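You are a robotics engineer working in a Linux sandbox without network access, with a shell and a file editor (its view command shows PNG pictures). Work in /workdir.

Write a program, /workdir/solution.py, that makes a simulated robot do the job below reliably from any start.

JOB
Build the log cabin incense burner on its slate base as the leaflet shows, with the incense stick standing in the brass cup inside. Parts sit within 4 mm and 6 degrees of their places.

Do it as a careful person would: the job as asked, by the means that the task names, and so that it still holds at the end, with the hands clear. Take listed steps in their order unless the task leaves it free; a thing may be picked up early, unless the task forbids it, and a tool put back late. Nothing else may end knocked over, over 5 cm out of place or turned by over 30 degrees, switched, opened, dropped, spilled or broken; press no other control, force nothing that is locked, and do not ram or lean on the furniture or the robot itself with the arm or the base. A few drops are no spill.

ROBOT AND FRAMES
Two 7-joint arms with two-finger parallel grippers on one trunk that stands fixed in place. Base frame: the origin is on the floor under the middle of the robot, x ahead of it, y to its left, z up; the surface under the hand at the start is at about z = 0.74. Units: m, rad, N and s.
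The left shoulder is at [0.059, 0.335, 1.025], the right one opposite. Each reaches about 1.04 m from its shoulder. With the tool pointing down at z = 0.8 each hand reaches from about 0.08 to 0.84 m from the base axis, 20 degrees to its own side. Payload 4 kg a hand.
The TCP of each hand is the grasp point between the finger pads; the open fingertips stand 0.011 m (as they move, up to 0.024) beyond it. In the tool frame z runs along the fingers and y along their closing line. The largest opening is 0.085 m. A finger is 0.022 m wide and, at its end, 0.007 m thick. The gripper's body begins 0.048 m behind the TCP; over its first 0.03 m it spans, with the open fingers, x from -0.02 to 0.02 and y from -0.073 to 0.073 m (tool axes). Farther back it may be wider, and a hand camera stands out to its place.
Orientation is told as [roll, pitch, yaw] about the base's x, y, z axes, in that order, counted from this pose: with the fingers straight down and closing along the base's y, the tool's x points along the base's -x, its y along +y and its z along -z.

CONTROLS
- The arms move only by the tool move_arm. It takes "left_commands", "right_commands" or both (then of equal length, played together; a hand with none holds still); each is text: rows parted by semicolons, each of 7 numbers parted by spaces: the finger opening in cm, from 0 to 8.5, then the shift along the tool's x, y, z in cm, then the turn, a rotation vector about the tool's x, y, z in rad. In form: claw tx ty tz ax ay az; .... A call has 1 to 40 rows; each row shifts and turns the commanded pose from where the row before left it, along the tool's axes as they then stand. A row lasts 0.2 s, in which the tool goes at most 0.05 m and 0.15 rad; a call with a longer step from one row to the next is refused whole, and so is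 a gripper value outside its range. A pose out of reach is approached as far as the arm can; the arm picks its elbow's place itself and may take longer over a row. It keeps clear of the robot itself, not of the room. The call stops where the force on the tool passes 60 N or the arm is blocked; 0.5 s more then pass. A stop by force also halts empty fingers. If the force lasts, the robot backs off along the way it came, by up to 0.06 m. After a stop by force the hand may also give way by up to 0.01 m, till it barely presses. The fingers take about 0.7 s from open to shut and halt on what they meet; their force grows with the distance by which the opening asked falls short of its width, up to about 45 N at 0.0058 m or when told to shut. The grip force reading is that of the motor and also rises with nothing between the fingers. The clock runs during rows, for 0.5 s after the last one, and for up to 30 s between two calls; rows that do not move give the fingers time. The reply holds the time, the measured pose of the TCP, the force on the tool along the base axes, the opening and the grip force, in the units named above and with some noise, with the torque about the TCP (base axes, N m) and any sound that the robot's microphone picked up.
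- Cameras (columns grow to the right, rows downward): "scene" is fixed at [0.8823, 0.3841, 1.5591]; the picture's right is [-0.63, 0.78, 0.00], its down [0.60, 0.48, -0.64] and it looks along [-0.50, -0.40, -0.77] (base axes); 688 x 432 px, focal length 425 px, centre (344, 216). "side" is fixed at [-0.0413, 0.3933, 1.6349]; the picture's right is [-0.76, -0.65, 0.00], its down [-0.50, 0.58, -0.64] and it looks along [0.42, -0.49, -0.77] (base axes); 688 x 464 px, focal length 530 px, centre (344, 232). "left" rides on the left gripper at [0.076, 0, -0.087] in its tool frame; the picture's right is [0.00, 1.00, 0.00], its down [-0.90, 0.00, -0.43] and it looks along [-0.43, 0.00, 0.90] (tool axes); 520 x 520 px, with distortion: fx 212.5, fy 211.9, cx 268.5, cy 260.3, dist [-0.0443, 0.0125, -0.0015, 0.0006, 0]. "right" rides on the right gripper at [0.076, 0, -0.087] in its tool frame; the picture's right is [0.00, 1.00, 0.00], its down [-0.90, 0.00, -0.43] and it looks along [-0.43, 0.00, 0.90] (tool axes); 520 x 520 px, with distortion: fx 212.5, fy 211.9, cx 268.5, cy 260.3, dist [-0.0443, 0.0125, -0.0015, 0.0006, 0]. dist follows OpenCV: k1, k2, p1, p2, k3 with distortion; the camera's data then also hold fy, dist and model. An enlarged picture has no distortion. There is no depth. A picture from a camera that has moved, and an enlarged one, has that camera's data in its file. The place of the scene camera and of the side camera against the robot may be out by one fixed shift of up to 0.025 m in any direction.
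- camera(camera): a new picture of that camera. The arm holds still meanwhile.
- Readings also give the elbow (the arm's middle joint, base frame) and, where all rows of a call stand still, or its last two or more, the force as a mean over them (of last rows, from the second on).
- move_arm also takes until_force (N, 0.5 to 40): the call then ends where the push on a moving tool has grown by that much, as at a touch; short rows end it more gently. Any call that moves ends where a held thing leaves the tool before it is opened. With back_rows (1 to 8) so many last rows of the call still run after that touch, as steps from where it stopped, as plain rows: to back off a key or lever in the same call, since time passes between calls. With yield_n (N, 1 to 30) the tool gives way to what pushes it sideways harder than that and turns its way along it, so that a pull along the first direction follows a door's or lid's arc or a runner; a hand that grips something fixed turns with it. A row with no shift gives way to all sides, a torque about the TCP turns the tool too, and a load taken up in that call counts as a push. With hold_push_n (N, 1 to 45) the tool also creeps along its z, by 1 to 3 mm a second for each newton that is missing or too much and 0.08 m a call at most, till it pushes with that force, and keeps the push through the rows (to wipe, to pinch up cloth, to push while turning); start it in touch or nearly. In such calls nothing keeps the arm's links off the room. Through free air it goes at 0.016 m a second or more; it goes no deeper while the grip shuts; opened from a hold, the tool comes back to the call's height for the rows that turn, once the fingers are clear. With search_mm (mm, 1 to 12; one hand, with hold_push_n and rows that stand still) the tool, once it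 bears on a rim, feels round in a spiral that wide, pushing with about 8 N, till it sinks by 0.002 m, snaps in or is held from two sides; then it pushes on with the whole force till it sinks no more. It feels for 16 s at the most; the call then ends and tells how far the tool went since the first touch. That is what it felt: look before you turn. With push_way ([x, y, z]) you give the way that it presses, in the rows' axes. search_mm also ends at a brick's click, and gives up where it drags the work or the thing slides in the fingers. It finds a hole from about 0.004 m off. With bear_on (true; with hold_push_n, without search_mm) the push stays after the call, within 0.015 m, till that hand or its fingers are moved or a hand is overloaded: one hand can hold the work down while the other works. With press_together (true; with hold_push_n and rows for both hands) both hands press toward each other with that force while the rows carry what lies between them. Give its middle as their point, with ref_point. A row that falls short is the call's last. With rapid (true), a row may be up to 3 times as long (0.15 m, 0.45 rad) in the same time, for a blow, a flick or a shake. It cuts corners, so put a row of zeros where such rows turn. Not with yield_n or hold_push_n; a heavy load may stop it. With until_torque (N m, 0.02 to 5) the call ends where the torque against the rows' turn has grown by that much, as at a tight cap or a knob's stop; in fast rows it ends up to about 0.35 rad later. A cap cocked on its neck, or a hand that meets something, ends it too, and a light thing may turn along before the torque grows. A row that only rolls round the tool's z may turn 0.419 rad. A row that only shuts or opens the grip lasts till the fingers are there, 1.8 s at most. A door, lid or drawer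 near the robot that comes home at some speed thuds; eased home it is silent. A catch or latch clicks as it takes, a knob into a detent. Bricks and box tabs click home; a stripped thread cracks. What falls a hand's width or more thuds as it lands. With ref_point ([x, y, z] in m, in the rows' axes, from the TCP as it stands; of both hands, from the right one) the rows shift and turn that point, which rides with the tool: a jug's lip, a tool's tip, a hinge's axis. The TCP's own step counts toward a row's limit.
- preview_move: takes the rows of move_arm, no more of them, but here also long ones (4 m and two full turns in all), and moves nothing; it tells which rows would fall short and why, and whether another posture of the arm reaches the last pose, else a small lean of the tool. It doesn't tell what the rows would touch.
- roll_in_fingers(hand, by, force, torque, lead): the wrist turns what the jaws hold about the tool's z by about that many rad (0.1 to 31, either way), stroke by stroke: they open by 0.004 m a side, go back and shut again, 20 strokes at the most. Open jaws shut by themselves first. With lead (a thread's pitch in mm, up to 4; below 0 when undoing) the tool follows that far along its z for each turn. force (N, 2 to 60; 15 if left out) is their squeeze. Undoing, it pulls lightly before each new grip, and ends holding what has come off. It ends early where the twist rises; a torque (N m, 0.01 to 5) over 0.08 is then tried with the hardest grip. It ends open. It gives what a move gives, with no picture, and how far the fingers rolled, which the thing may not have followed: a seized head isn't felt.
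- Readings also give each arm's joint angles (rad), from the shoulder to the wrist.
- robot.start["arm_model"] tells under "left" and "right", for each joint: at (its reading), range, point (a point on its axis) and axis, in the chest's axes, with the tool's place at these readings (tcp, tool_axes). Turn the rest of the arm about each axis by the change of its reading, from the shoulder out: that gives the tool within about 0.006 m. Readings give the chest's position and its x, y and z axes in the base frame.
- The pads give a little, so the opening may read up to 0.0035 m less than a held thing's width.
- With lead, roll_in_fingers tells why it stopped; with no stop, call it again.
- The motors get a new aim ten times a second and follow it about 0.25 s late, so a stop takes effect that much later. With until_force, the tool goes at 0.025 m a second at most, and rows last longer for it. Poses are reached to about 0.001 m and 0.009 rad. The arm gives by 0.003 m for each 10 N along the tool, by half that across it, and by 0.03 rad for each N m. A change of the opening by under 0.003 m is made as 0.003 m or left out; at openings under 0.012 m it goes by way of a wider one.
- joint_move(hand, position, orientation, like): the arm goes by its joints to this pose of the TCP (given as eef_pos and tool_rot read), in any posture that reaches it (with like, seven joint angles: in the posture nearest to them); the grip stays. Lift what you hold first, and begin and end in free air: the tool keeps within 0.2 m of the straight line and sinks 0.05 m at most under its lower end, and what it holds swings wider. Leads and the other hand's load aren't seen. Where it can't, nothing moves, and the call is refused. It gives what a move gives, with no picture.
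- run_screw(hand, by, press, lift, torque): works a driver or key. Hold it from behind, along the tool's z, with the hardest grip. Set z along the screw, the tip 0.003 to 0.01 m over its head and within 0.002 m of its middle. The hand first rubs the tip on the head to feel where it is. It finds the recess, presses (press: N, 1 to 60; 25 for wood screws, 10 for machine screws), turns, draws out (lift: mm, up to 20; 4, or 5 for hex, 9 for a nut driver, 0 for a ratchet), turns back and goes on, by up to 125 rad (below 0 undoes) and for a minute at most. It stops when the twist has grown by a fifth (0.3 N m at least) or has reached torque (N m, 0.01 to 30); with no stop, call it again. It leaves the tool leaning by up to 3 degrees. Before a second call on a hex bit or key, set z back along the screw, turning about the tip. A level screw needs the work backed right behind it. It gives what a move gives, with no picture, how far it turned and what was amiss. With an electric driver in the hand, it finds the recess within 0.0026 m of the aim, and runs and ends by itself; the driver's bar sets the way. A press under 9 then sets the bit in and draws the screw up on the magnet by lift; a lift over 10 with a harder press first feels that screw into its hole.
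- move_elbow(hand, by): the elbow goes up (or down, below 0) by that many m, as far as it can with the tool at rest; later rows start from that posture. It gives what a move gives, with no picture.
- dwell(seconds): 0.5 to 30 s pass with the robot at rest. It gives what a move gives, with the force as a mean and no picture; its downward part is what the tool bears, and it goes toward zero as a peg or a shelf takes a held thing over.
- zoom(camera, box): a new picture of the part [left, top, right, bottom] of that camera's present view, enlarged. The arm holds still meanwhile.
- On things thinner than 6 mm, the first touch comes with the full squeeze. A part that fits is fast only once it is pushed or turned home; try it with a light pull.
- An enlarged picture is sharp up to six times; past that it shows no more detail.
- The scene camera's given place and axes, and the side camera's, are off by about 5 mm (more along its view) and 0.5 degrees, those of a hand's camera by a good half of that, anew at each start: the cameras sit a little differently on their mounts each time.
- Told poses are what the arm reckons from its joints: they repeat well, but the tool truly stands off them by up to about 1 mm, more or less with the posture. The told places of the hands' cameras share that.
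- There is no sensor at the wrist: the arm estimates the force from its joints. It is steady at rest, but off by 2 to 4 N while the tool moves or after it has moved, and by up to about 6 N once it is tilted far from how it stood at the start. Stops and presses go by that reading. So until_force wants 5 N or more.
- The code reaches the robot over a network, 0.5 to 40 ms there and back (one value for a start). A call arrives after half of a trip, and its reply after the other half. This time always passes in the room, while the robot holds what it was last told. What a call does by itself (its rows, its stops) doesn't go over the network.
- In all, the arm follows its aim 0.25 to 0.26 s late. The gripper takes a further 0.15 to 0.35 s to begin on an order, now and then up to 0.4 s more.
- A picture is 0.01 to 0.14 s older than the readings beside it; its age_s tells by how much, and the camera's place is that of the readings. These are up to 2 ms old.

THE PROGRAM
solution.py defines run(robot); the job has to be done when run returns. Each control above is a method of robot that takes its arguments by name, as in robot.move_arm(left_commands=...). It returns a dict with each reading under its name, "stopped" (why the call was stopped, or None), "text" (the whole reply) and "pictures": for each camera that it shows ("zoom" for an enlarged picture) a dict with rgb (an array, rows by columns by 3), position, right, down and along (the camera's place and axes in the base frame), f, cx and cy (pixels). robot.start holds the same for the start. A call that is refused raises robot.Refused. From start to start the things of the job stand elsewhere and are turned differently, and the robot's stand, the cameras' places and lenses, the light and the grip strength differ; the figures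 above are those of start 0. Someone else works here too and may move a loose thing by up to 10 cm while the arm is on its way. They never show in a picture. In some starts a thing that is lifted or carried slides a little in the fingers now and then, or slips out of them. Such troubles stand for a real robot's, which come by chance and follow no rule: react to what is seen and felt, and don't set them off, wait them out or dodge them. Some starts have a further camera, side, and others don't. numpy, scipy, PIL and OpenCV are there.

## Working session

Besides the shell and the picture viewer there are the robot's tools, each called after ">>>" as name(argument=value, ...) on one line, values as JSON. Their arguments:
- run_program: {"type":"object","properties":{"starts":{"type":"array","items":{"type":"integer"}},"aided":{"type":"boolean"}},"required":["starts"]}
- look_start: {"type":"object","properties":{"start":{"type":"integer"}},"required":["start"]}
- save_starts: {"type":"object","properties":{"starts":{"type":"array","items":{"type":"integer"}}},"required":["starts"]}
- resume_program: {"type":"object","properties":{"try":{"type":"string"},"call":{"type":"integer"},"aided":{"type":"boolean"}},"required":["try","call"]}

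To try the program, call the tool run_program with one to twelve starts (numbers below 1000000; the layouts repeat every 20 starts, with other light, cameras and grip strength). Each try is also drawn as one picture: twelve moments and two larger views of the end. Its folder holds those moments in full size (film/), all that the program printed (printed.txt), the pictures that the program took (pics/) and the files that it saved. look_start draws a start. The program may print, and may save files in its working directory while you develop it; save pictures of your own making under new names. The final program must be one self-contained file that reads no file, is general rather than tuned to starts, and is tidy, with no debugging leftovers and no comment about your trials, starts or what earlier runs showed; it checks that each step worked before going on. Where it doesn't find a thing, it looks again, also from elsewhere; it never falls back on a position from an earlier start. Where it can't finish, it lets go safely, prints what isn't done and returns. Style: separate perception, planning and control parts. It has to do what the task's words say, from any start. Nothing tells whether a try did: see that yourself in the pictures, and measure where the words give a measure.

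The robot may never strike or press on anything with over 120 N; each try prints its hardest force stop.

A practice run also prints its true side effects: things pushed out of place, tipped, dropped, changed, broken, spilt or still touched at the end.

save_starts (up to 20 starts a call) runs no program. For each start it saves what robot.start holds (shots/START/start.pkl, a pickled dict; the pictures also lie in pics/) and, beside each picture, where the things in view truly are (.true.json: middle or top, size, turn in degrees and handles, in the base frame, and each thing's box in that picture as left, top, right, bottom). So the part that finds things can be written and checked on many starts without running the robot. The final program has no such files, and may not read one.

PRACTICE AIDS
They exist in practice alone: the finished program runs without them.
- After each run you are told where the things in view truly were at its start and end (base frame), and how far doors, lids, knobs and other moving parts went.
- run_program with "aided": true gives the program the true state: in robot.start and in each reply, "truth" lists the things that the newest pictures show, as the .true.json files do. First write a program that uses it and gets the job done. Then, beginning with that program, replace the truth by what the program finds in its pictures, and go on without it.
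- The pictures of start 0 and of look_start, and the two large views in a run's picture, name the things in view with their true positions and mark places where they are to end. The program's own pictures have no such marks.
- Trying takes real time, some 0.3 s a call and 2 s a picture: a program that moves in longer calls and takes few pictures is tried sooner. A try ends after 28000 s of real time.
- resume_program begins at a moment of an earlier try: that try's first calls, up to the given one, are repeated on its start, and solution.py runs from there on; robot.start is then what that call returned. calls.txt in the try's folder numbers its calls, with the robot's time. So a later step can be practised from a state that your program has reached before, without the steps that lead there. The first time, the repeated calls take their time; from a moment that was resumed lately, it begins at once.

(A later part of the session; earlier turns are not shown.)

```bash
cd /workdir && cat src/50_search.py src/52_strays.py src/62_scene.py
```

```text
# ---------------------------------------------------------------------------
# Perception: searching the table
# ---------------------------------------------------------------------------

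CELL = 0.004
LAYERS = np.array([4, 11, 19, 29, 40, 52, 68]) * MM
PRINTED, BARE = len(COLOURS), len(COLOURS) + 1
Find = collections.namedtuple("Find", "kind pose score rest", defaults=[1.0, 0])


class Volume:
    """What the pictures agree on in layers over the table: which material stands where, and where it is bare."""

    def __init__(self, pictures, area, screens=()):
        self.xs, self.ys = (np.arange(low, high, CELL) for low, high in area.T)
        flat = np.stack(np.meshgrid(self.xs, self.ys, indexing="ij"), -1)
        self.cells = np.zeros((BARE + 1, len(LAYERS), *flat.shape[:2]), np.float32)
        stuff, bare = self.cells[:BARE], self.cells[BARE]
        views = np.zeros_like(bare)
        for picture in pictures:
            odds = picture.materials(cv2.GaussianBlur(picture.rgb, (0, 0), 0.7))
            odds = [*odds, odds[[STONE, SLATE, GREEN]].sum(0)]
            clear = picture.clear_of_hand * picture.spread(picture.expect(solids(screens), picture.grid)[2] == TABLE)
            for k, height in enumerate(LAYERS):
                pixels = picture.project(np.dstack([flat, np.full(flat.shape[:2], TABLE_TOP + height)]))
                seen = picture.holds(pixels) * picture.sample(pixels, clear)
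                shows = np.array([picture.sample(pixels, image) for image in odds]) * seen
                bare[k] = np.maximum(bare[k], shows[TABLE])
                stuff[:, k] += shows
                views[k] += seen
        stuff /= np.maximum(views, 0.5)
        stuff[WOOD:PRINTED] *= 1 - 0.7 * bare
        bare[views < 0.5] = 0.5

    def table_outline(self):
        """The lowest and highest x and y of the table top."""
        top = cv2.morphologyEx((self.cells[BARE, 0] > 0.6).astype(np.uint8), cv2.MORPH_OPEN, np.ones((5, 5)))
        xs, ys = self.xs[top.sum(1) > 0.15 / CELL], self.ys[top.sum(0) > 0.1 / CELL]
        return np.array([[xs[0], ys[0]], [xs[-1], ys[-1]]]) if len(xs) and len(ys) else WORK_AREA

    def erase(self, find):
        """Takes the place of a thing that has been found for empty."""
        flat = np.stack(np.meshgrid(self.xs, self.ys, indexing="ij"), -1)
        near = np.linalg.norm(flat - find.pose[:2, 3], axis=2) < find.kind.solid.radius + 0.02
        foot = np.c_[flat[near], np.full(near.sum(), TABLE_TOP + 0.01)]
        near[near] = find.kind.hull.clearance(apply(inverse(find.pose), foot)) < 0.006
        self.cells[:BARE, :, near] = 0
        self.cells[BARE][:, near] = 0.7

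    def matches(self, kind, most):
        """The best poses of a thing that stands upright on the table."""
        inside, outside = probes(kind)
        pad = int(2 * kind.solid.radius / CELL) + 6
        size = self.cells.shape[2:]
        padded = functools.cache(lambda channel, layer: np.pad(self.cells[channel, layer], pad))

        def agreement(groups, heading, floor):
            product = np.ones(size, np.float32)
            for channel, points in groups:
                total = np.zeros(size, np.float32)
                cells = np.round(points[:, :2] @ turn(heading * UP)[:2, :2].T / CELL).astype(int) + pad
                for (i, j), layer in zip(cells, points[:, 2].astype(int)):
                    total += padded(channel, layer)[i:i + size[0], j:j + size[1]]
                product *= floor + total / len(points)
            return product ** (1 / len(groups))

        span = 2 * np.pi / kind.folds
        peaks = []
        for heading in np.linspace(0, span, int(span * min(kind.solid.radius, 0.15) / 0.008) + 1, endpoint=False):
            score = agreement(inside, heading, 0.01) * agreement(outside, heading, 0.15)
            i, j = np.nonzero((score > 0.06) & (score == cv2.dilate(score, np.ones((5, 5), np.uint8))))
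            peaks += zip(score[i, j], self.xs[i], self.ys[j], np.full(len(i), heading))
        chosen = []
        for score, x, y, heading in sorted(peaks, reverse=True):
            if len(chosen) == most or (chosen and score < 0.3 * chosen[0][0]):
                break
            if not any(np.hypot(x - u, y - v) < 0.018 and abs(wrap((heading - h) * 2 * np.pi / span)) < 2 / span
                       for _, u, v, h in chosen):
                chosen.append((score, x, y, heading))
        return [pose((x, y, TABLE_TOP), turn(heading * UP)) @ kind.rests[0] for _, x, y, heading in chosen]


@functools.cache
def probes(kind):
    """Points (x, y, layer) within an upright thing, by the material over them, and beside it, by side.

    Of the leaflet only the front counts, as it hides all behind that.
    """
    low, high = kind.solid.low[:2], kind.solid.high[:2]
    xs, ys = (np.arange(np.floor(a / CELL) - 3, b / CELL + 3) * CELL for a, b in zip(low, high))
    if kind is LEAFLET:
        ys = ys[ys < low[1] + 0.025]
    grid = thinned(np.array(list(itertools.product(xs, ys, range(len(LAYERS))))), 12000)
    local = apply(inverse(kind.rests[0]), np.c_[grid[:, :2], LAYERS[grid[:, 2].astype(int)]])
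    gap = kind.hull.clearance(local)
    within = np.flatnonzero((kind.solid.clearance(local) < -1.0 * MM) & (gap > -0.014))[:90]
    cover = np.array([kind.solid.cast(point + UP, -UP[None])[2][0] for point in local[within]])
    inside = [(material, grid[within[cover == material]]) for material in set(cover) if np.sum(cover == material) > 5]
    beside = grid[(gap > 4 * MM) & (gap < 9 * MM) & (grid[:, 2] < 4)]
    side = np.c_[low - beside[:, :2], beside[:, :2] - high].argmax(1)
    if kind is LEAFLET:
        return [(PRINTED, grid[within])], [(TABLE, beside[side == k][:14]) for k in set(side)]
    return inside, [(BARE, beside[side == k][:14]) for k in set(side)]


def thinned(rows, most):
    return rows[np.random.default_rng(0).permutation(len(rows))[:most]]


def best_views(pictures, kind, T, most):
    """The pictures that show most of the thing, and largest."""
    points = apply(T, thinned(kind.skin, 60))
    worth = []
    for picture in pictures:
        pixels = picture.project(points)
        share = np.mean(picture.holds(pixels) * picture.sample(pixels[None], picture.clear_of_hand)[0])
        steep = unit(picture.camera[:3, 3] - T[:3, 3])[2]
        worth.append((share > 0.25) * share ** 2 * steep * picture.f / distance(picture.camera, T))
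    return [pictures[k] for k in np.argsort(worth)[::-1][:most] if worth[k] > 0.15 * max(worth)]


def clash(a, b):
    """Whether two finds claim the same room."""
    def share(inner, outer):
        points = apply(inverse(outer.pose) @ inner.pose, thinned(inner.kind.skin, 150))
        return np.mean(outer.kind.solid.clearance(0.9 * points + 0.1 * points.mean(0)) < -0.5 * MM)
    return distance(a.pose, b.pose) < a.kind.solid.radius + b.kind.solid.radius and max(share(a, b), share(b, a)) > 0.1


def solids(finds):
    return [(find.kind.solid, find.pose) for find in finds]


def length_credit(pictures, find, others):
    """How far to believe that a log is of its kind, from 0 to 1: long and short ones differ in little but
    where the wood ends, and that cannot be told against a wooden floor."""
    if find.kind not in LOGS:
        return 1.0
    rows = np.array(list(itertools.product((-34, -26, -18, -12, -9, -6, 7, 10, 13), (-4, 0, 4), (0,)))) * MM
    credit = 1.0
    for end in both(1):
        points = apply(find.pose, (rows + [find.kind.solid.high[0], 0, 0]) * end)
        shares = collections.defaultdict(list)
        for picture in pictures:
            pixels = picture.project(points)
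            _, _, material, which = picture.expect([*solids([find, *others]), picture.hand], pixels)
            seen = picture.holds(pixels) & (picture.sample(pixels[None], picture.clear_of_hand)[0] > 0.5)
            odds = picture.materials(picture.sample(pixels[None])[0])
            stretches = [("tip", (which == 0) & (rows[:, 0] > -0.015), 1 - odds[WOOD]),
                         ("beyond", np.isin(material, (TABLE, SLATE)), odds[WOOD]),
                         *((x, (which == 0) & (rows[:, 0] == x), odds[TABLE]) for x in rows[:9:3, 0])]
            for name, these, amiss in stretches:
                if np.sum(these & seen) > 2:
                    shares[name].append(amiss[these & seen].mean())
        if any((min if name == "beyond" else np.median)(values) > 0.65 for name, values in shares.items()):
            return 0.0
        tip = apply(find.pose, (end * (find.kind.solid.high[0] - 0.012), 0, 0))[:2]
        if any((tip < picture.eye.table[0]).any() or (tip > picture.eye.table[1]).any() for picture in pictures):
            credit = 0.8
    return credit


def credited(pictures, finds, others):
    return [find._replace(score=find.score * length_credit(pictures, find, others)) for find in finds]


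def search(pictures, volume, kinds, known=()):
    """Finds all things of these kinds that stand upright on the table, besides the known ones."""
    def fitted(find, others, reaches):
        views = best_views(pictures, find.kind, find.pose, 3)
        fit = fit_shape(views, find.kind.shape, find.pose, solids(others), reaches=reaches)
        return credited(views, [Find(find.kind, fit.pose, fit.score)], others)[0]

    def wanted(kind):
        return kind.count - sum(find.kind is kind for find in [*known, *found])

    found = []
    for least in (0.75, 0.6, 0.4):
        others = [*known, *found]
        for find in others:
            volume.erase(find)
        guesses = [Find(kind, T) for kind in kinds if wanted(kind) for T in volume.matches(kind, 3 * wanted(kind) + 5)]
        candidates = [fitted(guess, others, (24, 12, 6, 3) if guess.kind.solid.radius > 0.12 else (8, 4, 2.5))
                      for guess in guesses if not any(clash(guess, find) for find in others)]
        for find in sorted(candidates, key=lambda find: -find.score):
            if find.score > least and wanted(find.kind) and not any(clash(find, other) for other in [*known, *found]):
                found.append(find)
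    return [fitted(find, [*known, *found[:k], *found[k + 1:]], (4, 2.5)) for k, find in enumerate(found)]


# ---------------------------------------------------------------------------
# Perception: parts that have fallen and may lie anyhow
# ---------------------------------------------------------------------------

ANYHOW = np.array([0.02, 0.02, 0.01, 0.25, 0.25, 0.3])
SEAT_PLAY = np.array([0.0008, 0.0008, 0.0004, 0.003, 0.003, 0.02])
VIEW_PLAY = np.array([0.0015, 0.0015, 0.0004, 0.003, 0.003, 0.01])
STRAY_HEIGHT = 0.18


def surprise(picture, kind, known):
    """Two images: how much each pixel speaks for one more thing of this kind, and how far the known things are."""
    depth, _, material, _ = picture.expect(solids(known), picture.grid)
    expected = cv2.dilate(picture.spread(np.isin(material, [*kind.solid.materials, FLOOR])), np.ones((4, 4)))
    odds = picture.materials(cv2.GaussianBlur(picture.rgb, (0, 0), 0.7))
    shows = odds[np.unique(kind.solid.materials)].sum(0)
    return shows * (1 - expected) - 1.5 * (odds.sum(0) - shows), picture.spread(np.minimum(depth, 9))


class Clues:
    """How well each spot over a part of the table agrees with one more thing of a kind being there."""

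    def __init__(self, pictures, kind, known, area):
        self.kind = kind
        self.corner = np.r_[area[0], TABLE_TOP]
        axes = [np.arange(*ends, CELL) for ends in zip(self.corner, np.r_[area[1], TABLE_TOP + STRAY_HEIGHT])]
        grid = np.stack(np.meshgrid(*axes, indexing="ij"), -1).reshape(len(axes[0]), -1, 3)
        total, views = np.full(grid.shape[:2], -0.3), np.full(grid.shape[:2], 0.6)
        for picture in pictures:
            worth, depth = surprise(picture, kind, known)
            pixels = picture.project(grid)
            in_front = np.linalg.norm(grid - picture.camera[:3, 3], axis=2) < picture.sample(pixels, depth) + CELL
            seen = picture.holds(pixels) * in_front * picture.sample(pixels, picture.clear_of_hand)
            total += seen * picture.sample(pixels, worth)
            views += seen
        self.worth = (total / views).reshape([len(axis) for axis in axes])
        self.random = np.random.default_rng(0)
        points = self.random.uniform(kind.solid.low, kind.solid.high, (6000, 3))
        self.probes = points[kind.solid.clearance(points) < -0.5 * MM][:90] - kind.solid.middle

    def scores(self, middles, rotations):
        cells = (middles[:, None] + self.probes @ rotations.transpose(0, 2, 1) - self.corner) / CELL
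        return ndimage.map_coordinates(self.worth, cells.transpose(2, 0, 1), order=1, cval=-1.5).mean(1)

    def guesses(self, rest, tilt, most):
        """The likeliest poses that are tilted from this rest by about `tilt` at most."""
        hot = np.argwhere(self.worth > max(0.15, 0.35 * self.worth.max())) * CELL + self.corner
        if not len(hot):
            return []
        random, count = self.random, 4000
        rotations = (turn(random.uniform(-tilt, tilt, (count, 3)) * [1, 1, 0])
                     @ turn(random.uniform(-np.pi, np.pi, (count, 1)) * UP) @ rest[:3, :3])
        middles = random.choice(hot, count) - np.einsum("nij,nj->ni", rotations, random.choice(self.probes, count))
        best = np.argsort(-self.scores(middles, rotations))[:70]
        middles, rotations = middles[best], rotations[best]
        scores = self.scores(middles, rotations)
        for size in np.geomspace(0.008, 0.0012, 120):
            steps = random.normal(0, size, (len(best), 6)) * (random.random((len(best), 6)) < 0.5)
            turns = steps[:, 3:] / self.kind.solid.radius * [tilt > 0, tilt > 0, 1]
            moved, turned = middles + steps[:, :3], turn(turns) @ rotations
            new = self.scores(moved, turned)
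            better = new > scores
            middles[better], rotations[better], scores[better] = moved[better], turned[better], new[better]
        chosen = []
        for k in np.argsort(-scores):
            if len(chosen) == most or scores[k] < max(0.5 * scores.max(), 0.0):
                break
            T = pose(middles[k], rotations[k]) @ pose(-self.kind.solid.middle)
            if all(self.kind.mismatch(T, other) > 0.006 for other in chosen):
                chosen.append(T)
        return chosen


def resting(kind, T):
    """The poses near this one in which the part rests on the table, each with its rest's number."""
    middle = apply(T, kind.solid.middle)
    for number, rest in enumerate(kind.rests):
        R = max(((T @ S @ inverse(rest))[:3, :3] for S in kind.symmetries), key=lambda R: R[2, 2])
        level = pose(TABLE_TOP * UP, turn(np.arctan2(R[1, 0] - R[0, 1], R[0, 0] + R[1, 1]) * UP)) @ rest
        off = middle - apply(level, kind.solid.middle)
        if R[2, 2] > 0.55 and abs(off[2]) < 0.015:
            yield number, shifted(level, off * [1, 1, 0])


def propped(find, known):
    """Whether a part in this pose stays above the table and touches something."""
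    points = apply(find.pose, find.kind.skin)
    gaps = [other.kind.solid.clearance(apply(inverse(other.pose), points)).min() for other in known
            if distance(find.pose, other.pose) < 2 * (find.kind.solid.radius + other.kind.solid.radius)]
    return points[:, 2].min() > TABLE_TOP - 0.004 and min(gaps, default=1) < 0.005


def refit(pictures, kind, T, known, doubt=ANYHOW, reaches=(9, 4, 2)):
    frame = pose(apply(T, kind.solid.middle))
    return fit_shape(best_views(pictures, kind, T, 4), kind.shape, T, solids(known), frame, doubt, reaches)


def rolls(kind, T):
    """The pose and, for a log, those that look much the same."""
    return [T @ about("x", degrees) for degrees in ((0, 45, 90, -45) if kind in LOGS else (0,))]


def explain(pictures, kind, guesses, known, places):
    """The likeliest find near one of these poses: seated in one of the places, resting on the table or, if
    that fits clearly better, propped up anyhow. Its score is zero if none of these can be."""
    finds, levels = [], []
    for T in (rolled for guess in guesses for rolled in rolls(kind, guess)):
        free = refit(pictures, kind, T, known, reaches=(6, 3, 1.5))
        askew = Find(kind, free.pose, free.score - 0.05 - 0.6 / np.sqrt(free.seen + 1), None)
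        finds += [askew] if propped(askew, known) else []
        for number, level in resting(kind, T):
            if all(kind.mismatch(level, other) > 0.004 for other in levels):
                levels.append(level)
                fit = refit(pictures, kind, level, known, ON_TABLE, (8, 3, 1.5))
                finds.append(Find(kind, fit.pose, fit.score, number))
    finds = [find for find in finds if not any(clash(find, other) for other in known)]
    finds += [Find(kind, place, refit(pictures, kind, place, known, SEAT_PLAY, (2.5, 1.2)).score, None)
              for place in places if any(kind.mismatch(place, guess) < 0.025 for guess in guesses)]
    return max(credited(pictures, finds, known), key=lambda find: find.score, default=Find(kind, guesses[0], 0.0))


def search_stray(pictures, kind, known, area):
    """Rough finds of one more part of this kind, however it lies; the best come first."""
    clues = Clues(pictures, kind, known, area)
    fits = [refit(pictures, kind, T, known) for rest in kind.rests for tilt in (0.0, 0.9)
            for T in clues.guesses(rest, tilt, 4)]
    finds = credited(pictures, [Find(kind, fit.pose, fit.score, None) for fit in fits], known)
    return sorted(finds, key=lambda find: -find.score)


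def unmoved(pictures, find, others):
    """Whether most pictures that show a thing's place show it there; one that is hidden passes."""
    fits = [refit([picture], find.kind, find.pose, others, VIEW_PLAY, (3, 1.5)) for picture in pictures]
    seen = sum(fit.seen for fit in fits)
    return seen < 10 or sum(fit.score * fit.seen for fit in fits) / seen > 0.72


# ---------------------------------------------------------------------------
# Planning: the leaflet's steps and the state of the table
# ---------------------------------------------------------------------------

SEATED = 0.0035


class Slot:
    """A part's place on the base, and the offset from which it is let down (mm, degrees)."""

    def __init__(self, kind, x, y, z, turned=0, entry=(0, 0, 20)):
        self.kind = kind
        self.place = pose(np.array([x, y, z]) * MM) @ about("z", turned)
        self.entry = np.array(entry) * MM


def course(number):
    height = SLATE_TOP + number * COURSE
    if number % 2:
        return [Slot(SHORT_LOG, x, 0, height, 90) for x in both(SHORT_WALL)]
    return [Slot(LONG_LOG, 0, y, height) for y in both(LONG_WALL)]


STEPS = [[Slot(STICK, 0, 0, 18.5, entry=(0, 0, 15))],
         course(1), course(2), course(3), course(4),
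         [Slot(DOORWAY, 0, -80.7, SLATE_TOP, entry=(0, -3, 12))],
         [Slot(GABLE, x, 0, SLATE_TOP + 4 * COURSE, 90) for x in both(SHORT_WALL)],
         [Slot(ROOF, 0, 0, EAVES, entry=(0, 0, 22))],
         [Slot(CHIMNEY, 0, 0, EAVES + 78)]]
SLOTS = [slot for step in STEPS for slot in step]


def cloud_of(finds):
    return np.vstack([np.empty((0, 3))] + [apply(find.pose, find.kind.skin) for find in finds])


class Scene:
    """What is believed to stand where."""

    def __init__(self):
        self.table = WORK_AREA
        self.base = None
        self.built = []
        self.loose = []

    def cabin(self):
        """The base and what is built on it, as one rigid shape."""
        return BASE.shape + [(slot.kind.solid, slot.place) for slot in self.built]

    def guide(self):
        """The shape by which the next part is aimed, and the rest of the cabin. As the roof can slide along
        its ridge, it is aimed by the slate alone, and the chimney by the roof alone."""
        cabin, kinds = self.cabin(), [slot.kind for slot in self.open_slots()]
        only = BASE if ROOF in kinds else ROOF if CHIMNEY in kinds else None
        if only is None:
            return cabin, []
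        return ([piece for piece in cabin if piece[0] is only.solid],
                [piece for piece in cabin if piece[0] is not only.solid])

    def finds(self, without=()):
        cabin = [] if self.base is None else [Find(BASE, self.base)]
        cabin += [Find(slot.kind, self.base @ slot.place) for slot in self.built]
        return cabin + [find for find in self.loose if not any(find is other for other in without)]

    def cloud(self, without=()):
        return cloud_of(self.finds(without))

    def add(self, find):
        """Notes a find: as built if it sits in a slot, else as loose."""
        seats = [slot for slot in SLOTS
                 if slot.kind is find.kind and find.kind.mismatch(self.base @ slot.place, find.pose) < SEATED]
        if not seats:
            self.loose.append(find)
        elif seats[0] not in self.built:
            self.built.append(seats[0])

    def remove(self, find):
        self.loose = [other for other in self.loose if other is not find]

    def loose_of(self, kind):
        return [find for find in self.loose if find.kind is kind]

    def missing(self):
        """The kinds of which a part is not accounted for."""
        kinds = [thing.kind for thing in self.built + self.loose]
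        return [kind for kind in PARTS if kinds.count(kind) < kind.count]

    def open_slots(self):
        """The empty slots of the first step that is not done."""
        steps = ([slot for slot in step if slot not in self.built] for step in STEPS)
        return next((step for step in steps if step), [])

    def places(self, kind):
        """Where parts of this kind are still to go."""
        return [self.base @ slot.place for slot in SLOTS if slot.kind is kind and slot not in self.built]

    def exposed(self):
        """The built parts that nothing holds down or hides."""
        def covers(upper, lower):
            if upper.kind is ROOF:
                return lower.kind not in (ROOF, CHIMNEY)
            higher = upper.kind is GABLE or upper.kind in LOGS and upper.place[2, 3] > lower.place[2, 3]
            return higher and lower.kind in LOGS
        return [slot for slot in self.built if not any(covers(other, slot) for other in self.built)]

    def in_the_way(self):
        """The loose parts that lie on the base or lean on the cabin, the highest first."""
        def over_base(find):
            flat = apply(inverse(self.base) @ find.pose, find.kind.skin)[:, :2]
            return ((flat > BASE.solid.low[:2]) & (flat < BASE.solid.high[:2])).all(1).any()
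        strays = [find for find in self.loose if find.rest is None and over_base(find)]
        return sorted(strays, key=lambda find: -apply(find.pose, find.kind.solid.middle)[2])
```

```bash
cd /workdir && cat src/64_grips.py src/66_plan.py src/68_paths.py src/60_reach.py
```

```text
# ---------------------------------------------------------------------------
# Planning: ways to hold a part, and the room that the hand needs
# ---------------------------------------------------------------------------

# For an upright part: where the pads take it (mm), their turn from closing along y, the width
# there, and how far below that point the fingers may reach.
GRIP_SPOTS = {STICK: ((0, 0, 22), 0, 14, 9), SHORT_LOG: ((0, 0, 0), 0, 26, 8.5), LONG_LOG: ((0, 0, 0), 0, 26, 8.5),
              DOORWAY: ((0, 4, 46), 90, 37.8, 12), GABLE: ((0, 0, 40), 0, 26, 13), ROOF: ((0, 0, 68), 0, 32, 10),
              CHIMNEY: ((0, 0, 20), 0, 32, 12)}
LEANS = (0, 12, -12, 24, -24, 36)
# How the tool may lean (degrees) or stand off (mm) sideways, along the fingers' closing line.
SIDEWAYS = ((0, 0), (0, 2.5), (0, -2.5), (5, 0), (-5, 0), (10, 0), (-10, 0), (16, 0), (-16, 0))

# For a part that lies anyhow: where it can be pinched (mm), along which of its axes, and the width there.
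CLOSING = {"x": about("z", 90), "y": np.eye(4), "z": about("x", 90), "y+z": about("x", 45), "y-z": about("x", -45),
           "slope": about("x", 55.3)}
LOG_FLATS = (("y", 26), ("z", 26), ("y+z", 27.6), ("y-z", 27.6))
PINCHES = {STICK: [((0, 0, 21), "y", 14), ((0, 0, 15), "z", 30)],
           SHORT_LOG: [((x, 0, 0), *flats) for x in (0, 22, 68) for flats in LOG_FLATS],
           LONG_LOG: [((x, 0, 0), *flats) for x in (0, 22, 42, 88) for flats in LOG_FLATS],
           DOORWAY: [((0, 10.8, 40), "x", 37.8), ((0, 0, 8), "x", 44), ((0, 10.8, 40), "y", 8.1), ((0, 0, 8), "y", 30)],
           GABLE: [((x, 0, z), "y", 26) for x, z in ((0, 40), (0, 14), (32, 26), (48, 20))] + [((0, 0, 31.5), "z", 63)],
           ROOF: [((0, 0, 68), "y", 32), ((0, 0, 84), "x", 14)] + [((x, 71, 13.5), "slope", 5.2) for x in (-30, 0, 30)],
           CHIMNEY: [((0, 0, 17), "y", 32), ((0, 0, 17), "z", 34)]}
# Where on the pad the pinch falls (mm from its middle line and from its tip), and what that costs.
PAD_SPOTS = ((0, 8.5, 0.0), (0, 4.5, 0.8), (7.5, 3.2, 1.5), (-7.5, 3.2, 1.5))
GRASP_ROOM, RELEASE_ROOM = 0.014, 0.008
CLEAR, GRAZING = 0.8 * MM, -1.0 * MM

Load = collections.namedtuple("Load", "kind held width")
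Grip = collections.namedtuple("Grip", "load take slack cost")


def clear_of_part(kind, tool, width):
    return hand_solid(round(width + 8)).clearance(apply(inverse(tool), kind.skin)).min() > 1.5 * MM


@functools.cache
def upright_grips(kind):
    """Grips from the part's top. `take` is the tool's pose in the part's frame before the fingers shut;
    where the tool leans or stands off sideways, the part aligns itself as they shut."""
    spot, heading, width, depth = GRIP_SPOTS[kind]
    sideways = SIDEWAYS if kind in (GABLE, *LOGS) else SIDEWAYS[:1]
    grips = []
    for flip, lean in itertools.product((0, 180) if kind.folds == 1 else (0,), np.radians(LEANS)):
        pads = pose(np.array(spot) * MM, tool_rotation(np.radians(heading + flip)) @ turn((0, lean, 0)))
        behind = pose((0, 0, (depth - 11 * abs(np.sin(lean))) / np.cos(lean) * MM - fingertip(width * MM)))
        if clear_of_part(kind, pads @ behind, width):
            load = Load(kind, inverse(pads @ behind), width * MM)
            for S, (side, aside) in itertools.product(kind.symmetries, sideways):
                cost = (lean / (0.3 if lean > 0 else 0.16)) ** 2 + (side / 4.6) ** 2 + 0.5 * abs(aside)
                take = S @ pads @ pose((0, aside * MM, 0)) @ about("x", side) @ behind
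                grips.append(Grip(load, take, (0.05 if kind is GABLE else 0.01) * np.radians(abs(side)), cost))
    return grips


@functools.cache
def any_grips(kind, step=10, pad_spots=PAD_SPOTS):
    """Grips from all round the part, so many degrees apart."""
    grips = []
    for (spot, axis, width), flip, degrees, (aside, beyond, cost) in itertools.product(
            PINCHES[kind], (0, 180), range(0, 360, step), pad_spots):
        pads = pose(np.array(spot) * MM) @ CLOSING[axis] @ about("y", degrees) @ about("z", flip)
        tool = pads @ pose((aside * MM, 0, beyond * MM - fingertip(width * MM)))
        if clear_of_part(kind, tool, width):
            load = Load(kind, inverse(tool), width * MM)
            lever = abs(spot[0]) / 50
            grips += [Grip(load, S @ tool, 0.0, cost + lever) for S in kind.symmetries]
    return grips


def room(solid, T, cloud, enough=0.03):
    """How far a solid at this pose stays from the points, up to what is enough."""
    points = apply(inverse(T), cloud)
    near = ((points > solid.low - enough) & (points < solid.high + enough)).all(1)
    return float(solid.clearance(points[near]).min(initial=enough))


def lowest(solid, T):
    """How high over the table the solid's lowest point is."""
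    return (T[..., 2, :3] @ solid.points.T).min(-1) + T[..., 2, 3] - TABLE_TOP


def backed(T, rise):
    """The tool drawn back from a grip by this height, with the fingers staying in their planes."""
    way = UP - T[:3, 1] * T[2, 1]
    return shifted(T, rise * way / max(way[2], 0.5))


def crowding(T, opening, cloud, least=CLEAR):
    """What it costs that the hand comes near to things at this pose and on its way there."""
    hand = hand_solid(round(opening / MM))
    gap = 0.007 if lowest(hand, T) > least + MM else least
    for rise in (0, 0.02, 0.045):
        if gap > least:
            gap = min(gap, room(hand, backed(T, rise), cloud, 0.007))
    return 6 * (1 - gap / 0.007) ** 2 if gap > least else np.inf


# ---------------------------------------------------------------------------
# Planning: where to take a part and where to put it
# ---------------------------------------------------------------------------

# How steeply the fingers have to point down: when a grip is chosen, and at the least once the part is held.
STEEP_ENOUGH, STEEP_LIMIT = -0.6, -0.5
Pick = collections.namedtuple("Pick", "arm part grip opening cost")
Seat = collections.namedtuple("Seat", "slot place cost")


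def pose_costs(arm, poses, steep=STEEP_ENOUGH):
    """How awkward a stack of tool poses is for the arm; those where it came to grief before cost more."""
    raised = poses.copy()
    raised[:, 2, 3] += 0.025
    across = np.maximum(-arm.sign * poses[:, 1, 3] - 0.1, 0)
    cost = np.maximum(arm.reach.strain(poses), arm.reach.strain(raised)) + (across / 0.2) ** 2
    cost += 0.15 * np.abs(arm.reach.posture(poses)[2] - arm.twist)
    for T in arm.setbacks:
        cost += 2 * (np.abs(poses - T) < [0.15, 0.15, 0.15, 0.02]).all((1, 2))
    return np.where(poses[:, 2, 2] < steep, cost, np.inf)


def cheapest(costs, surcharge, tolerance=0.0):
    """The index and total of the option that costs least with its surcharge, which is slow to reckon."""
    best, least = None, np.inf
    for k in np.argsort(costs):
        if costs[k] + tolerance >= least:
            break
        total = costs[k] + surcharge(k, least - costs[k])
        if total < least:
            best, least = k, total
    return best, least


def plan_pick(scene, arms, parts, grips, onward, tolerance=0.0, least=CLEAR):
    """The easiest way to take one of the parts, or None. `onward(arm, load)` prices what follows."""
    takes = np.array([grip.take for grip in grips])
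    options = list(itertools.product(arms, parts, grips))
    costs = []
    for arm, part in itertools.product(arms, parts):
        poses = part.pose @ takes
        leaning = 0 if part.rest == 0 else (1 + poses[:, 2, 2]) * 4
        costs.append(pose_costs(arm, poses) + [grip.cost for grip in grips] + leaning + 0.6 * arm.parked)
    clouds = {id(part): scene.cloud([part]) for part in parts}
    further, openings = {}, {}

    def surcharge(k, budget):
        arm, part, grip = options[k]
        key, shut = (arm, id(grip.load)), grip.load.width + grip.slack
        if further.get(key, 0) >= budget:
            return np.inf
        cost, openings[k] = min((penalty + crowding(part.pose @ grip.take, opening, clouds[id(part)], least), opening)
                                for opening, penalty in ((shut + GRASP_ROOM, 0.0), (shut + RELEASE_ROOM, 0.4)))
        if cost >= budget:
            return np.inf
        if key not in further:
            further[key] = onward(arm, grip.load)
        return further[key] + cost

    best, cost = cheapest(np.concatenate(costs), surcharge, tolerance)
    return None if best is None else Pick(*options[best], openings[best], cost)


def plan_seat(scene, arm, load, slots, cloud, least=CLEAR):
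    """The easiest way to put the load into one of the slots; its cost is infinite if there is none."""
    options = [(slot, slot.place @ S) for slot in slots for S in load.kind.symmetries]
    poses = scene.base @ np.array([place for _, place in options]) @ inverse(load.held)
    best, cost = cheapest(pose_costs(arm, poses),
                          lambda k, _: crowding(poses[k], load.width + RELEASE_ROOM, cloud, least))
    return Seat(*options[best or 0], cost)


def lies(load, rests, drop=0.0, steep=STEEP_LIMIT):
    """The poses in which the load can be let go, the hand staying off the table, from a height of `drop`
    at most; each with its rest's number and a cost, the best first."""
    options = [(number, load.kind.rests[number] @ S) for number in rests for S in load.kind.symmetries]
    poses = pose(TABLE_TOP * UP) @ np.array([lie for _, lie in options]) @ inverse(load.held)
    heights = np.maximum(2 * MM - lowest(hand_solid(round((load.width + RELEASE_ROOM) / MM)), poses), 0)
    costs = 4 * (1 + poses[:, 2, 2]) + 300 * heights
    return [(options[k][0], shifted(options[k][1], heights[k] * UP), costs[k]) for k in np.argsort(costs)
            if poses[k, 2, 2] < steep and heights[k] <= drop]


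def lie_cost(load, rests):
    return min((cost for _, _, cost in lies(load, rests, 0.0, STEEP_ENOUGH)), default=np.inf)


def upright_lies(load):
    return lies(load, [0], 0.002)


def on_table(scene, kind, places, margin):
    """For a stack of poses of a thing: whether it stays this far from the table's edges."""
    corners = places[:, :2, :3] @ kind.hull.points.T + places[:, :2, 3:]
    return (corners.min(2) > scene.table[0] + margin).all(1) & (corners.max(2) < scene.table[1] - margin).all(1)


def plan_landing(scene, arm, load):
    """A find that tells where on the free table to set the load down, upright if that can be; or None."""
    kind, cloud = load.kind, scene.cloud()
    spots = itertools.product(np.arange(0.24, 0.73, 0.03), np.arange(-0.45, 0.46, 0.03), range(0, 360, 30))
    spots = np.array([pose((x, y, TABLE_TOP)) @ about("z", heading) for x, y, heading in spots])
    rests = range(len(kind.rests))
    for number, lie, _ in upright_lies(load)[:1] + lies(load, rests[1:])[:2] + lies(load, rests, 0.025)[:2]:
        places = spots @ lie
        poses = places @ inverse(load.held)
        costs = (pose_costs(arm, poses, STEEP_LIMIT) + 4 * np.linalg.norm(poses[:, :2, 3] - arm.tool[:2, 3], axis=1)
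                 + 6 * np.linalg.norm(poses[:, :2, 3] - [0.45, 0], axis=1))
        if number and kind not in LOGS:
            costs += 2 * np.abs(poses[:, :2, 1] @ arm.tool[:2, 1])

        def surcharge(k, budget):
            gap = room(kind.hull, places[k], cloud, 0.05)
            cost = 60 * (0.05 - gap) if gap > 0.02 else np.inf
            return cost + crowding(poses[k], load.width + GRASP_ROOM, cloud, GRAZING) if cost < budget else np.inf

        best, _ = cheapest(np.where(on_table(scene, kind, places, 0.05), costs, np.inf), surcharge)
        if best is not None:
            return Find(kind, places[best], 1.0, number)
    return None


Push = collections.namedtuple("Push", "arm part start shift")


def plan_push(scene, arms, parts):
    """How to push one of the parts, with shut fingers, to where there is more room round it; or None."""
    pushes, costs = [], []
    for part, quarter, length in itertools.product(parts, range(4), (0.05, 0.12)):
        cloud, points = scene.cloud([part]), apply(part.pose, part.kind.hull.points)
        middle = apply(part.pose, part.kind.solid.middle)
        axis = min(part.pose[:3, :3].T, key=lambda axis: abs(axis[2]))
        heading = np.arctan2(axis[1], axis[0]) + quarter * np.pi / 2
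        way = turn(heading * UP)[:, 0]
        places = np.array([shifted(part.pose, share * length * way) for share in np.linspace(0, 1, 9)])
        gaps = [room(part.kind.solid, place, cloud) for place in places]
        before, after = (np.linalg.norm(cloud[:, :2] - (middle + s * way)[:2], axis=1).min() for s in (0, length))
        if min(gaps) < min(gaps[0], 0) - 2 * MM or not on_table(scene, part.kind, places[-1:], -0.005)[0]:
            continue
        spot = middle - (((middle - points) @ way).max() + 0.021) * way
        spot[2] = max(points[:, 2].min(), TABLE_TOP) + 0.005 + fingertip(0)
        for arm, facing in itertools.product(arms, np.arange(4) * np.pi / 2):
            start = pose(spot, tool_rotation(heading + facing))
            stroke = np.array([shifted(start, share * length * way) for share in np.linspace(0, 1, 7)])
            pushes.append(Push(arm, part, start, (length + 0.008) * way))
            costs.append(pose_costs(arm, stroke).max() + 100 * (before - min(after, 0.05)) + 5 * length
                         + (np.inf if min(room(hand_solid(0), T, cloud) for T in stroke) < CLEAR else 0))
    best, _ = cheapest(np.array(costs), lambda k, _: crowding(pushes[k].start, 0, scene.cloud()))
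    return None if best is None else pushes[best]


MEETINGS = np.array([pose((x, y, TABLE_TOP + z)) @ about("z", heading) for x, y, z, heading in itertools.product(
    (0.38, 0.46, 0.54, 0.62), (0, 0.1, -0.1, 0.2, -0.2), (0.15, 0.2), (0, 25, -25, 50, -50))])
Handover = collections.namedtuple("Handover", "grip pose cost")


def giving_grips(kind):
    return any_grips(kind, 15, PAD_SPOTS[:2])


@functools.cache
def taking_grips(kind):
    """The grips with which the part can be set down upright."""
    grips = [grip._replace(cost=grip.cost + lie_cost(grip.load, [0])) for grip in any_grips(kind, 15, PAD_SPOTS[:1])]
    return [grip for grip in grips if np.isfinite(grip.cost)]


def plan_handover(giver, taker, load, cloud):
    """The grip with which the other hand takes the load over, and the load's pose then; infinite cost if none."""
    kind, holding, grips = load.kind, inverse(load.held), taking_grips(load.kind)
    takes = np.array([grip.take for grip in grips])
    downs = unit(takes[:, :3, 2] + holding[:3, 2])
    spans = takes[:, :3, 3] - holding[:3, 3] - taker.reach.hand * (takes[:, :3, 2] - holding[:3, 2])
    spans -= downs * (spans * downs).sum(1, keepdims=True)
    possible = (downs @ holding[:3, 2] > -STEEP_ENOUGH) & (np.linalg.norm(spans, axis=1) > 0.28)
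    chosen = {}

    def surcharge(k, budget):
        across = taker.sign * unit(spans[k])
        places = MEETINGS @ pose(rotation=np.array([np.cross(downs[k], across), across, -downs[k]]))
        places = places @ pose(-kind.solid.middle)
        costs = pose_costs(giver, places @ holding) + pose_costs(taker, places @ takes[k])
        costs += 10 * (MEETINGS[:, 2, 3] - MEETINGS[0, 2, 3])
        hands = [(holding, load.width + RELEASE_ROOM), (takes[k], grips[k].load.width + GRASP_ROOM)]
        for (tool, opening), (other, gap) in itertools.permutations(hands):
            obstacle = Find(hand_kind(round(gap / MM)), places[0] @ other)
            if costs.min() >= budget or np.isinf(crowding(places[0] @ tool, opening, cloud_of([obstacle]), 6 * MM)):
                return np.inf
        bodies = [(kind.hull, np.eye(4))] + [(hand_solid(round(opening / MM)), tool) for tool, opening in hands]

        def nearness(j, _):
            gap = min(room(solid, places[j] @ local, cloud, 0.1) for solid, local in bodies)
            return 20 * (0.1 - gap) if gap > 0.03 else np.inf

        best, cost = cheapest(costs, nearness)
        chosen[k] = places[best or 0]
        return cost

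    best, cost = cheapest(np.where(possible, [grip.cost for grip in grips], np.inf), surcharge)
    return Handover(grips[best or 0], chosen.get(best), cost)


# ---------------------------------------------------------------------------
# Planning: paths
# ---------------------------------------------------------------------------

EMPTY_HEIGHTS = (0.112, 0.137, 0.162, 0.192, 0.232, 0.282)
LOADED_HEIGHTS = (0.052, 0.07, 0.09, *EMPTY_HEIGHTS)


def view_pose(arm, spot, height, twist, lean=0.0):
    """A tool pose that puts the camera at this height over a spot, as near as the arm can."""
    bearing = np.arctan2(*(np.asarray(spot)[:2] - arm.reach.shoulder[:2])[::-1])
    R = tool_rotation(bearing - twist, lean * np.array([np.sin(bearing), -np.cos(bearing), 0]))
    camera = np.r_[spot[0], spot[1], TABLE_TOP + height]
    return arm.reach.pulled_in(pose(camera - R @ arm.eye.mount[:3, 3], R))


def lifted(reach, T, height, bodies):
    """The pose raised till hand and load are this high over the table, and kept within reach."""
    low = min(lowest(solid, T @ local) for solid, local in bodies)
    return reach.pulled_in(shifted(T, max(height - low, 0) * UP))


def route(arm, goal, cloud):
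    """A path up from where the tool is, over all that stands on the table, to a pose above the goal; or None."""
    bodies = [(hand_solid(round(max(arm.opening, arm.gap) / MM)), np.eye(4))]
    if arm.load:
        bodies.append((arm.load.kind.solid, arm.load.held))
    sweep = arm.reach.sweep(arm.tool, arm.twist, goal)
    best, widest = None, 0.0
    for height in LOADED_HEIGHTS if arm.load else EMPTY_HEIGHTS:
        path = [lifted(arm.reach, T, height, bodies) for T in sweep]
        gap = min(room(solid, T @ local, cloud) for T in path for solid, local in bodies)
        if gap > widest + 0.003:
            best, widest = path, gap
        if gap > 0.02:
            break
    if best and best[0][2, 3] - arm.tool[2, 3] > 0.035:
        best.insert(0, arm.reach.pulled_in(shifted(arm.tool, 0.03 * UP)))
    return best


# ---------------------------------------------------------------------------
# Planning: what an arm can reach
# ---------------------------------------------------------------------------

FINGERS_DOWN = np.diag([-1.0, 1.0, -1.0])
NEAREST, FARTHEST = 0.275, 0.722
MOST_TWIST = 2.8


def tool_rotation(heading, lean=(0, 0, 0)):
    """Fingers down with the camera's side towards `heading`, then leant by a turn vector."""
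    return turn(lean) @ turn((heading - np.pi) * UP) @ FINGERS_DOWN


def heading_and_lean(T):
    axis = np.cross(-UP, T[:3, 2])
    lean = unit(axis) * np.arctan2(np.linalg.norm(axis), -T[2, 2])
    x = turn(-lean) @ T[:3, 0]
    return np.arctan2(x[1], x[0]), lean


class Reach:
    """An elbow-up model of one arm; its methods take one tool pose or a stack of them."""

    def __init__(self, start, side):
        model = start["arm_model"][side]
        shoulder, elbow, wrist = np.array(model["point"])[[1, 3, 5]]
        self.shoulder = np.array(start["chest position"]) + shoulder @ np.array(start["chest axes"])
        self.upper, self.fore = np.linalg.norm(elbow - shoulder), np.linalg.norm(wrist - elbow)
        self.hand = np.linalg.norm(model["tcp"] - wrist)
        self.twist_sign = -np.sign(model["axis"][6][2])

    def wrist(self, T):
        return T[..., :3, 3] - self.hand * T[..., :3, 2] - self.shoulder

    def bearing(self, T):
        wrist = self.wrist(T)
        return np.arctan2(wrist[..., 1], wrist[..., 0])

    def posture(self, T):
        """The wrist's distance from the shoulder, its bend and its twist."""
        wrist, x, z = self.wrist(T), T[..., :3, 0], T[..., :3, 2]
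        span = np.linalg.norm(wrist, axis=-1)
        out = unit(wrist)
        up = unit(UP - out * out[..., 2:])
        cosine = np.clip((span ** 2 + self.fore ** 2 - self.upper ** 2) / (2 * span * self.fore), -1, 1)[..., None]
        forearm = cosine * out - np.sqrt(1 - cosine ** 2) * up
        hinge = unit(np.cross(forearm, z))
        bend = np.arccos(np.clip((forearm * z).sum(-1), -1, 1))
        bend = np.where((hinge * np.cross(UP, out)).sum(-1) > 0, bend, -bend)
        return span, bend, np.arctan2(-(x * hinge).sum(-1), (x * np.cross(z, hinge)).sum(-1))

    def strain(self, T):
        """Zero for an easy pose, rising towards the joints' ends, infinite beyond them."""
        span, bend, twist = self.posture(T)
        margins = np.array([(FARTHEST - span) / 0.04, (span - NEAREST) / 0.06, (bend - 0.25) / 0.35,
                            (1.95 - bend) / 0.2, (MOST_TWIST - np.abs(twist)) / 0.6])
        return np.where(margins.min(0) < 0, np.inf, 1.5 * (np.maximum(1 - margins, 0) ** 2).sum(0))

    def pulled_in(self, T):
        """The pose moved level, towards or away from the shoulder, till the wrist is within reach."""
        wrist = self.wrist(T)
        level = np.hypot(*wrist[:2])
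        limits = np.sqrt(np.maximum(np.array([NEAREST + 0.01, FARTHEST - 0.003]) ** 2 - wrist[2] ** 2, 0.2 ** 2))
        return shifted(T, np.r_[wrist[:2], 0] * (np.clip(level, *limits) / level - 1))

    def sweep(self, start, twist, goal):
        """Poses from start, where the wrist has this twist, to goal, turning the way the wrist can."""
        (heading0, lean0), (heading1, lean1) = heading_and_lean(start), heading_and_lean(goal)
        about_right = self.bearing(goal) - self.bearing(start) - (self.posture(goal)[2] - twist)
        swing = about_right + wrap(heading1 - heading0 - about_right)
        count = int(max(distance(start, goal) / 0.046, np.hypot(swing, np.linalg.norm(lean1 - lean0)) / 0.14)) + 1
        return [pose(start[:3, 3] + s * (goal[:3, 3] - start[:3, 3]),
                     tool_rotation(heading0 + s * swing, lean0 + s * (lean1 - lean0)))
                for s in np.linspace(0, 1, count + 1)]
```

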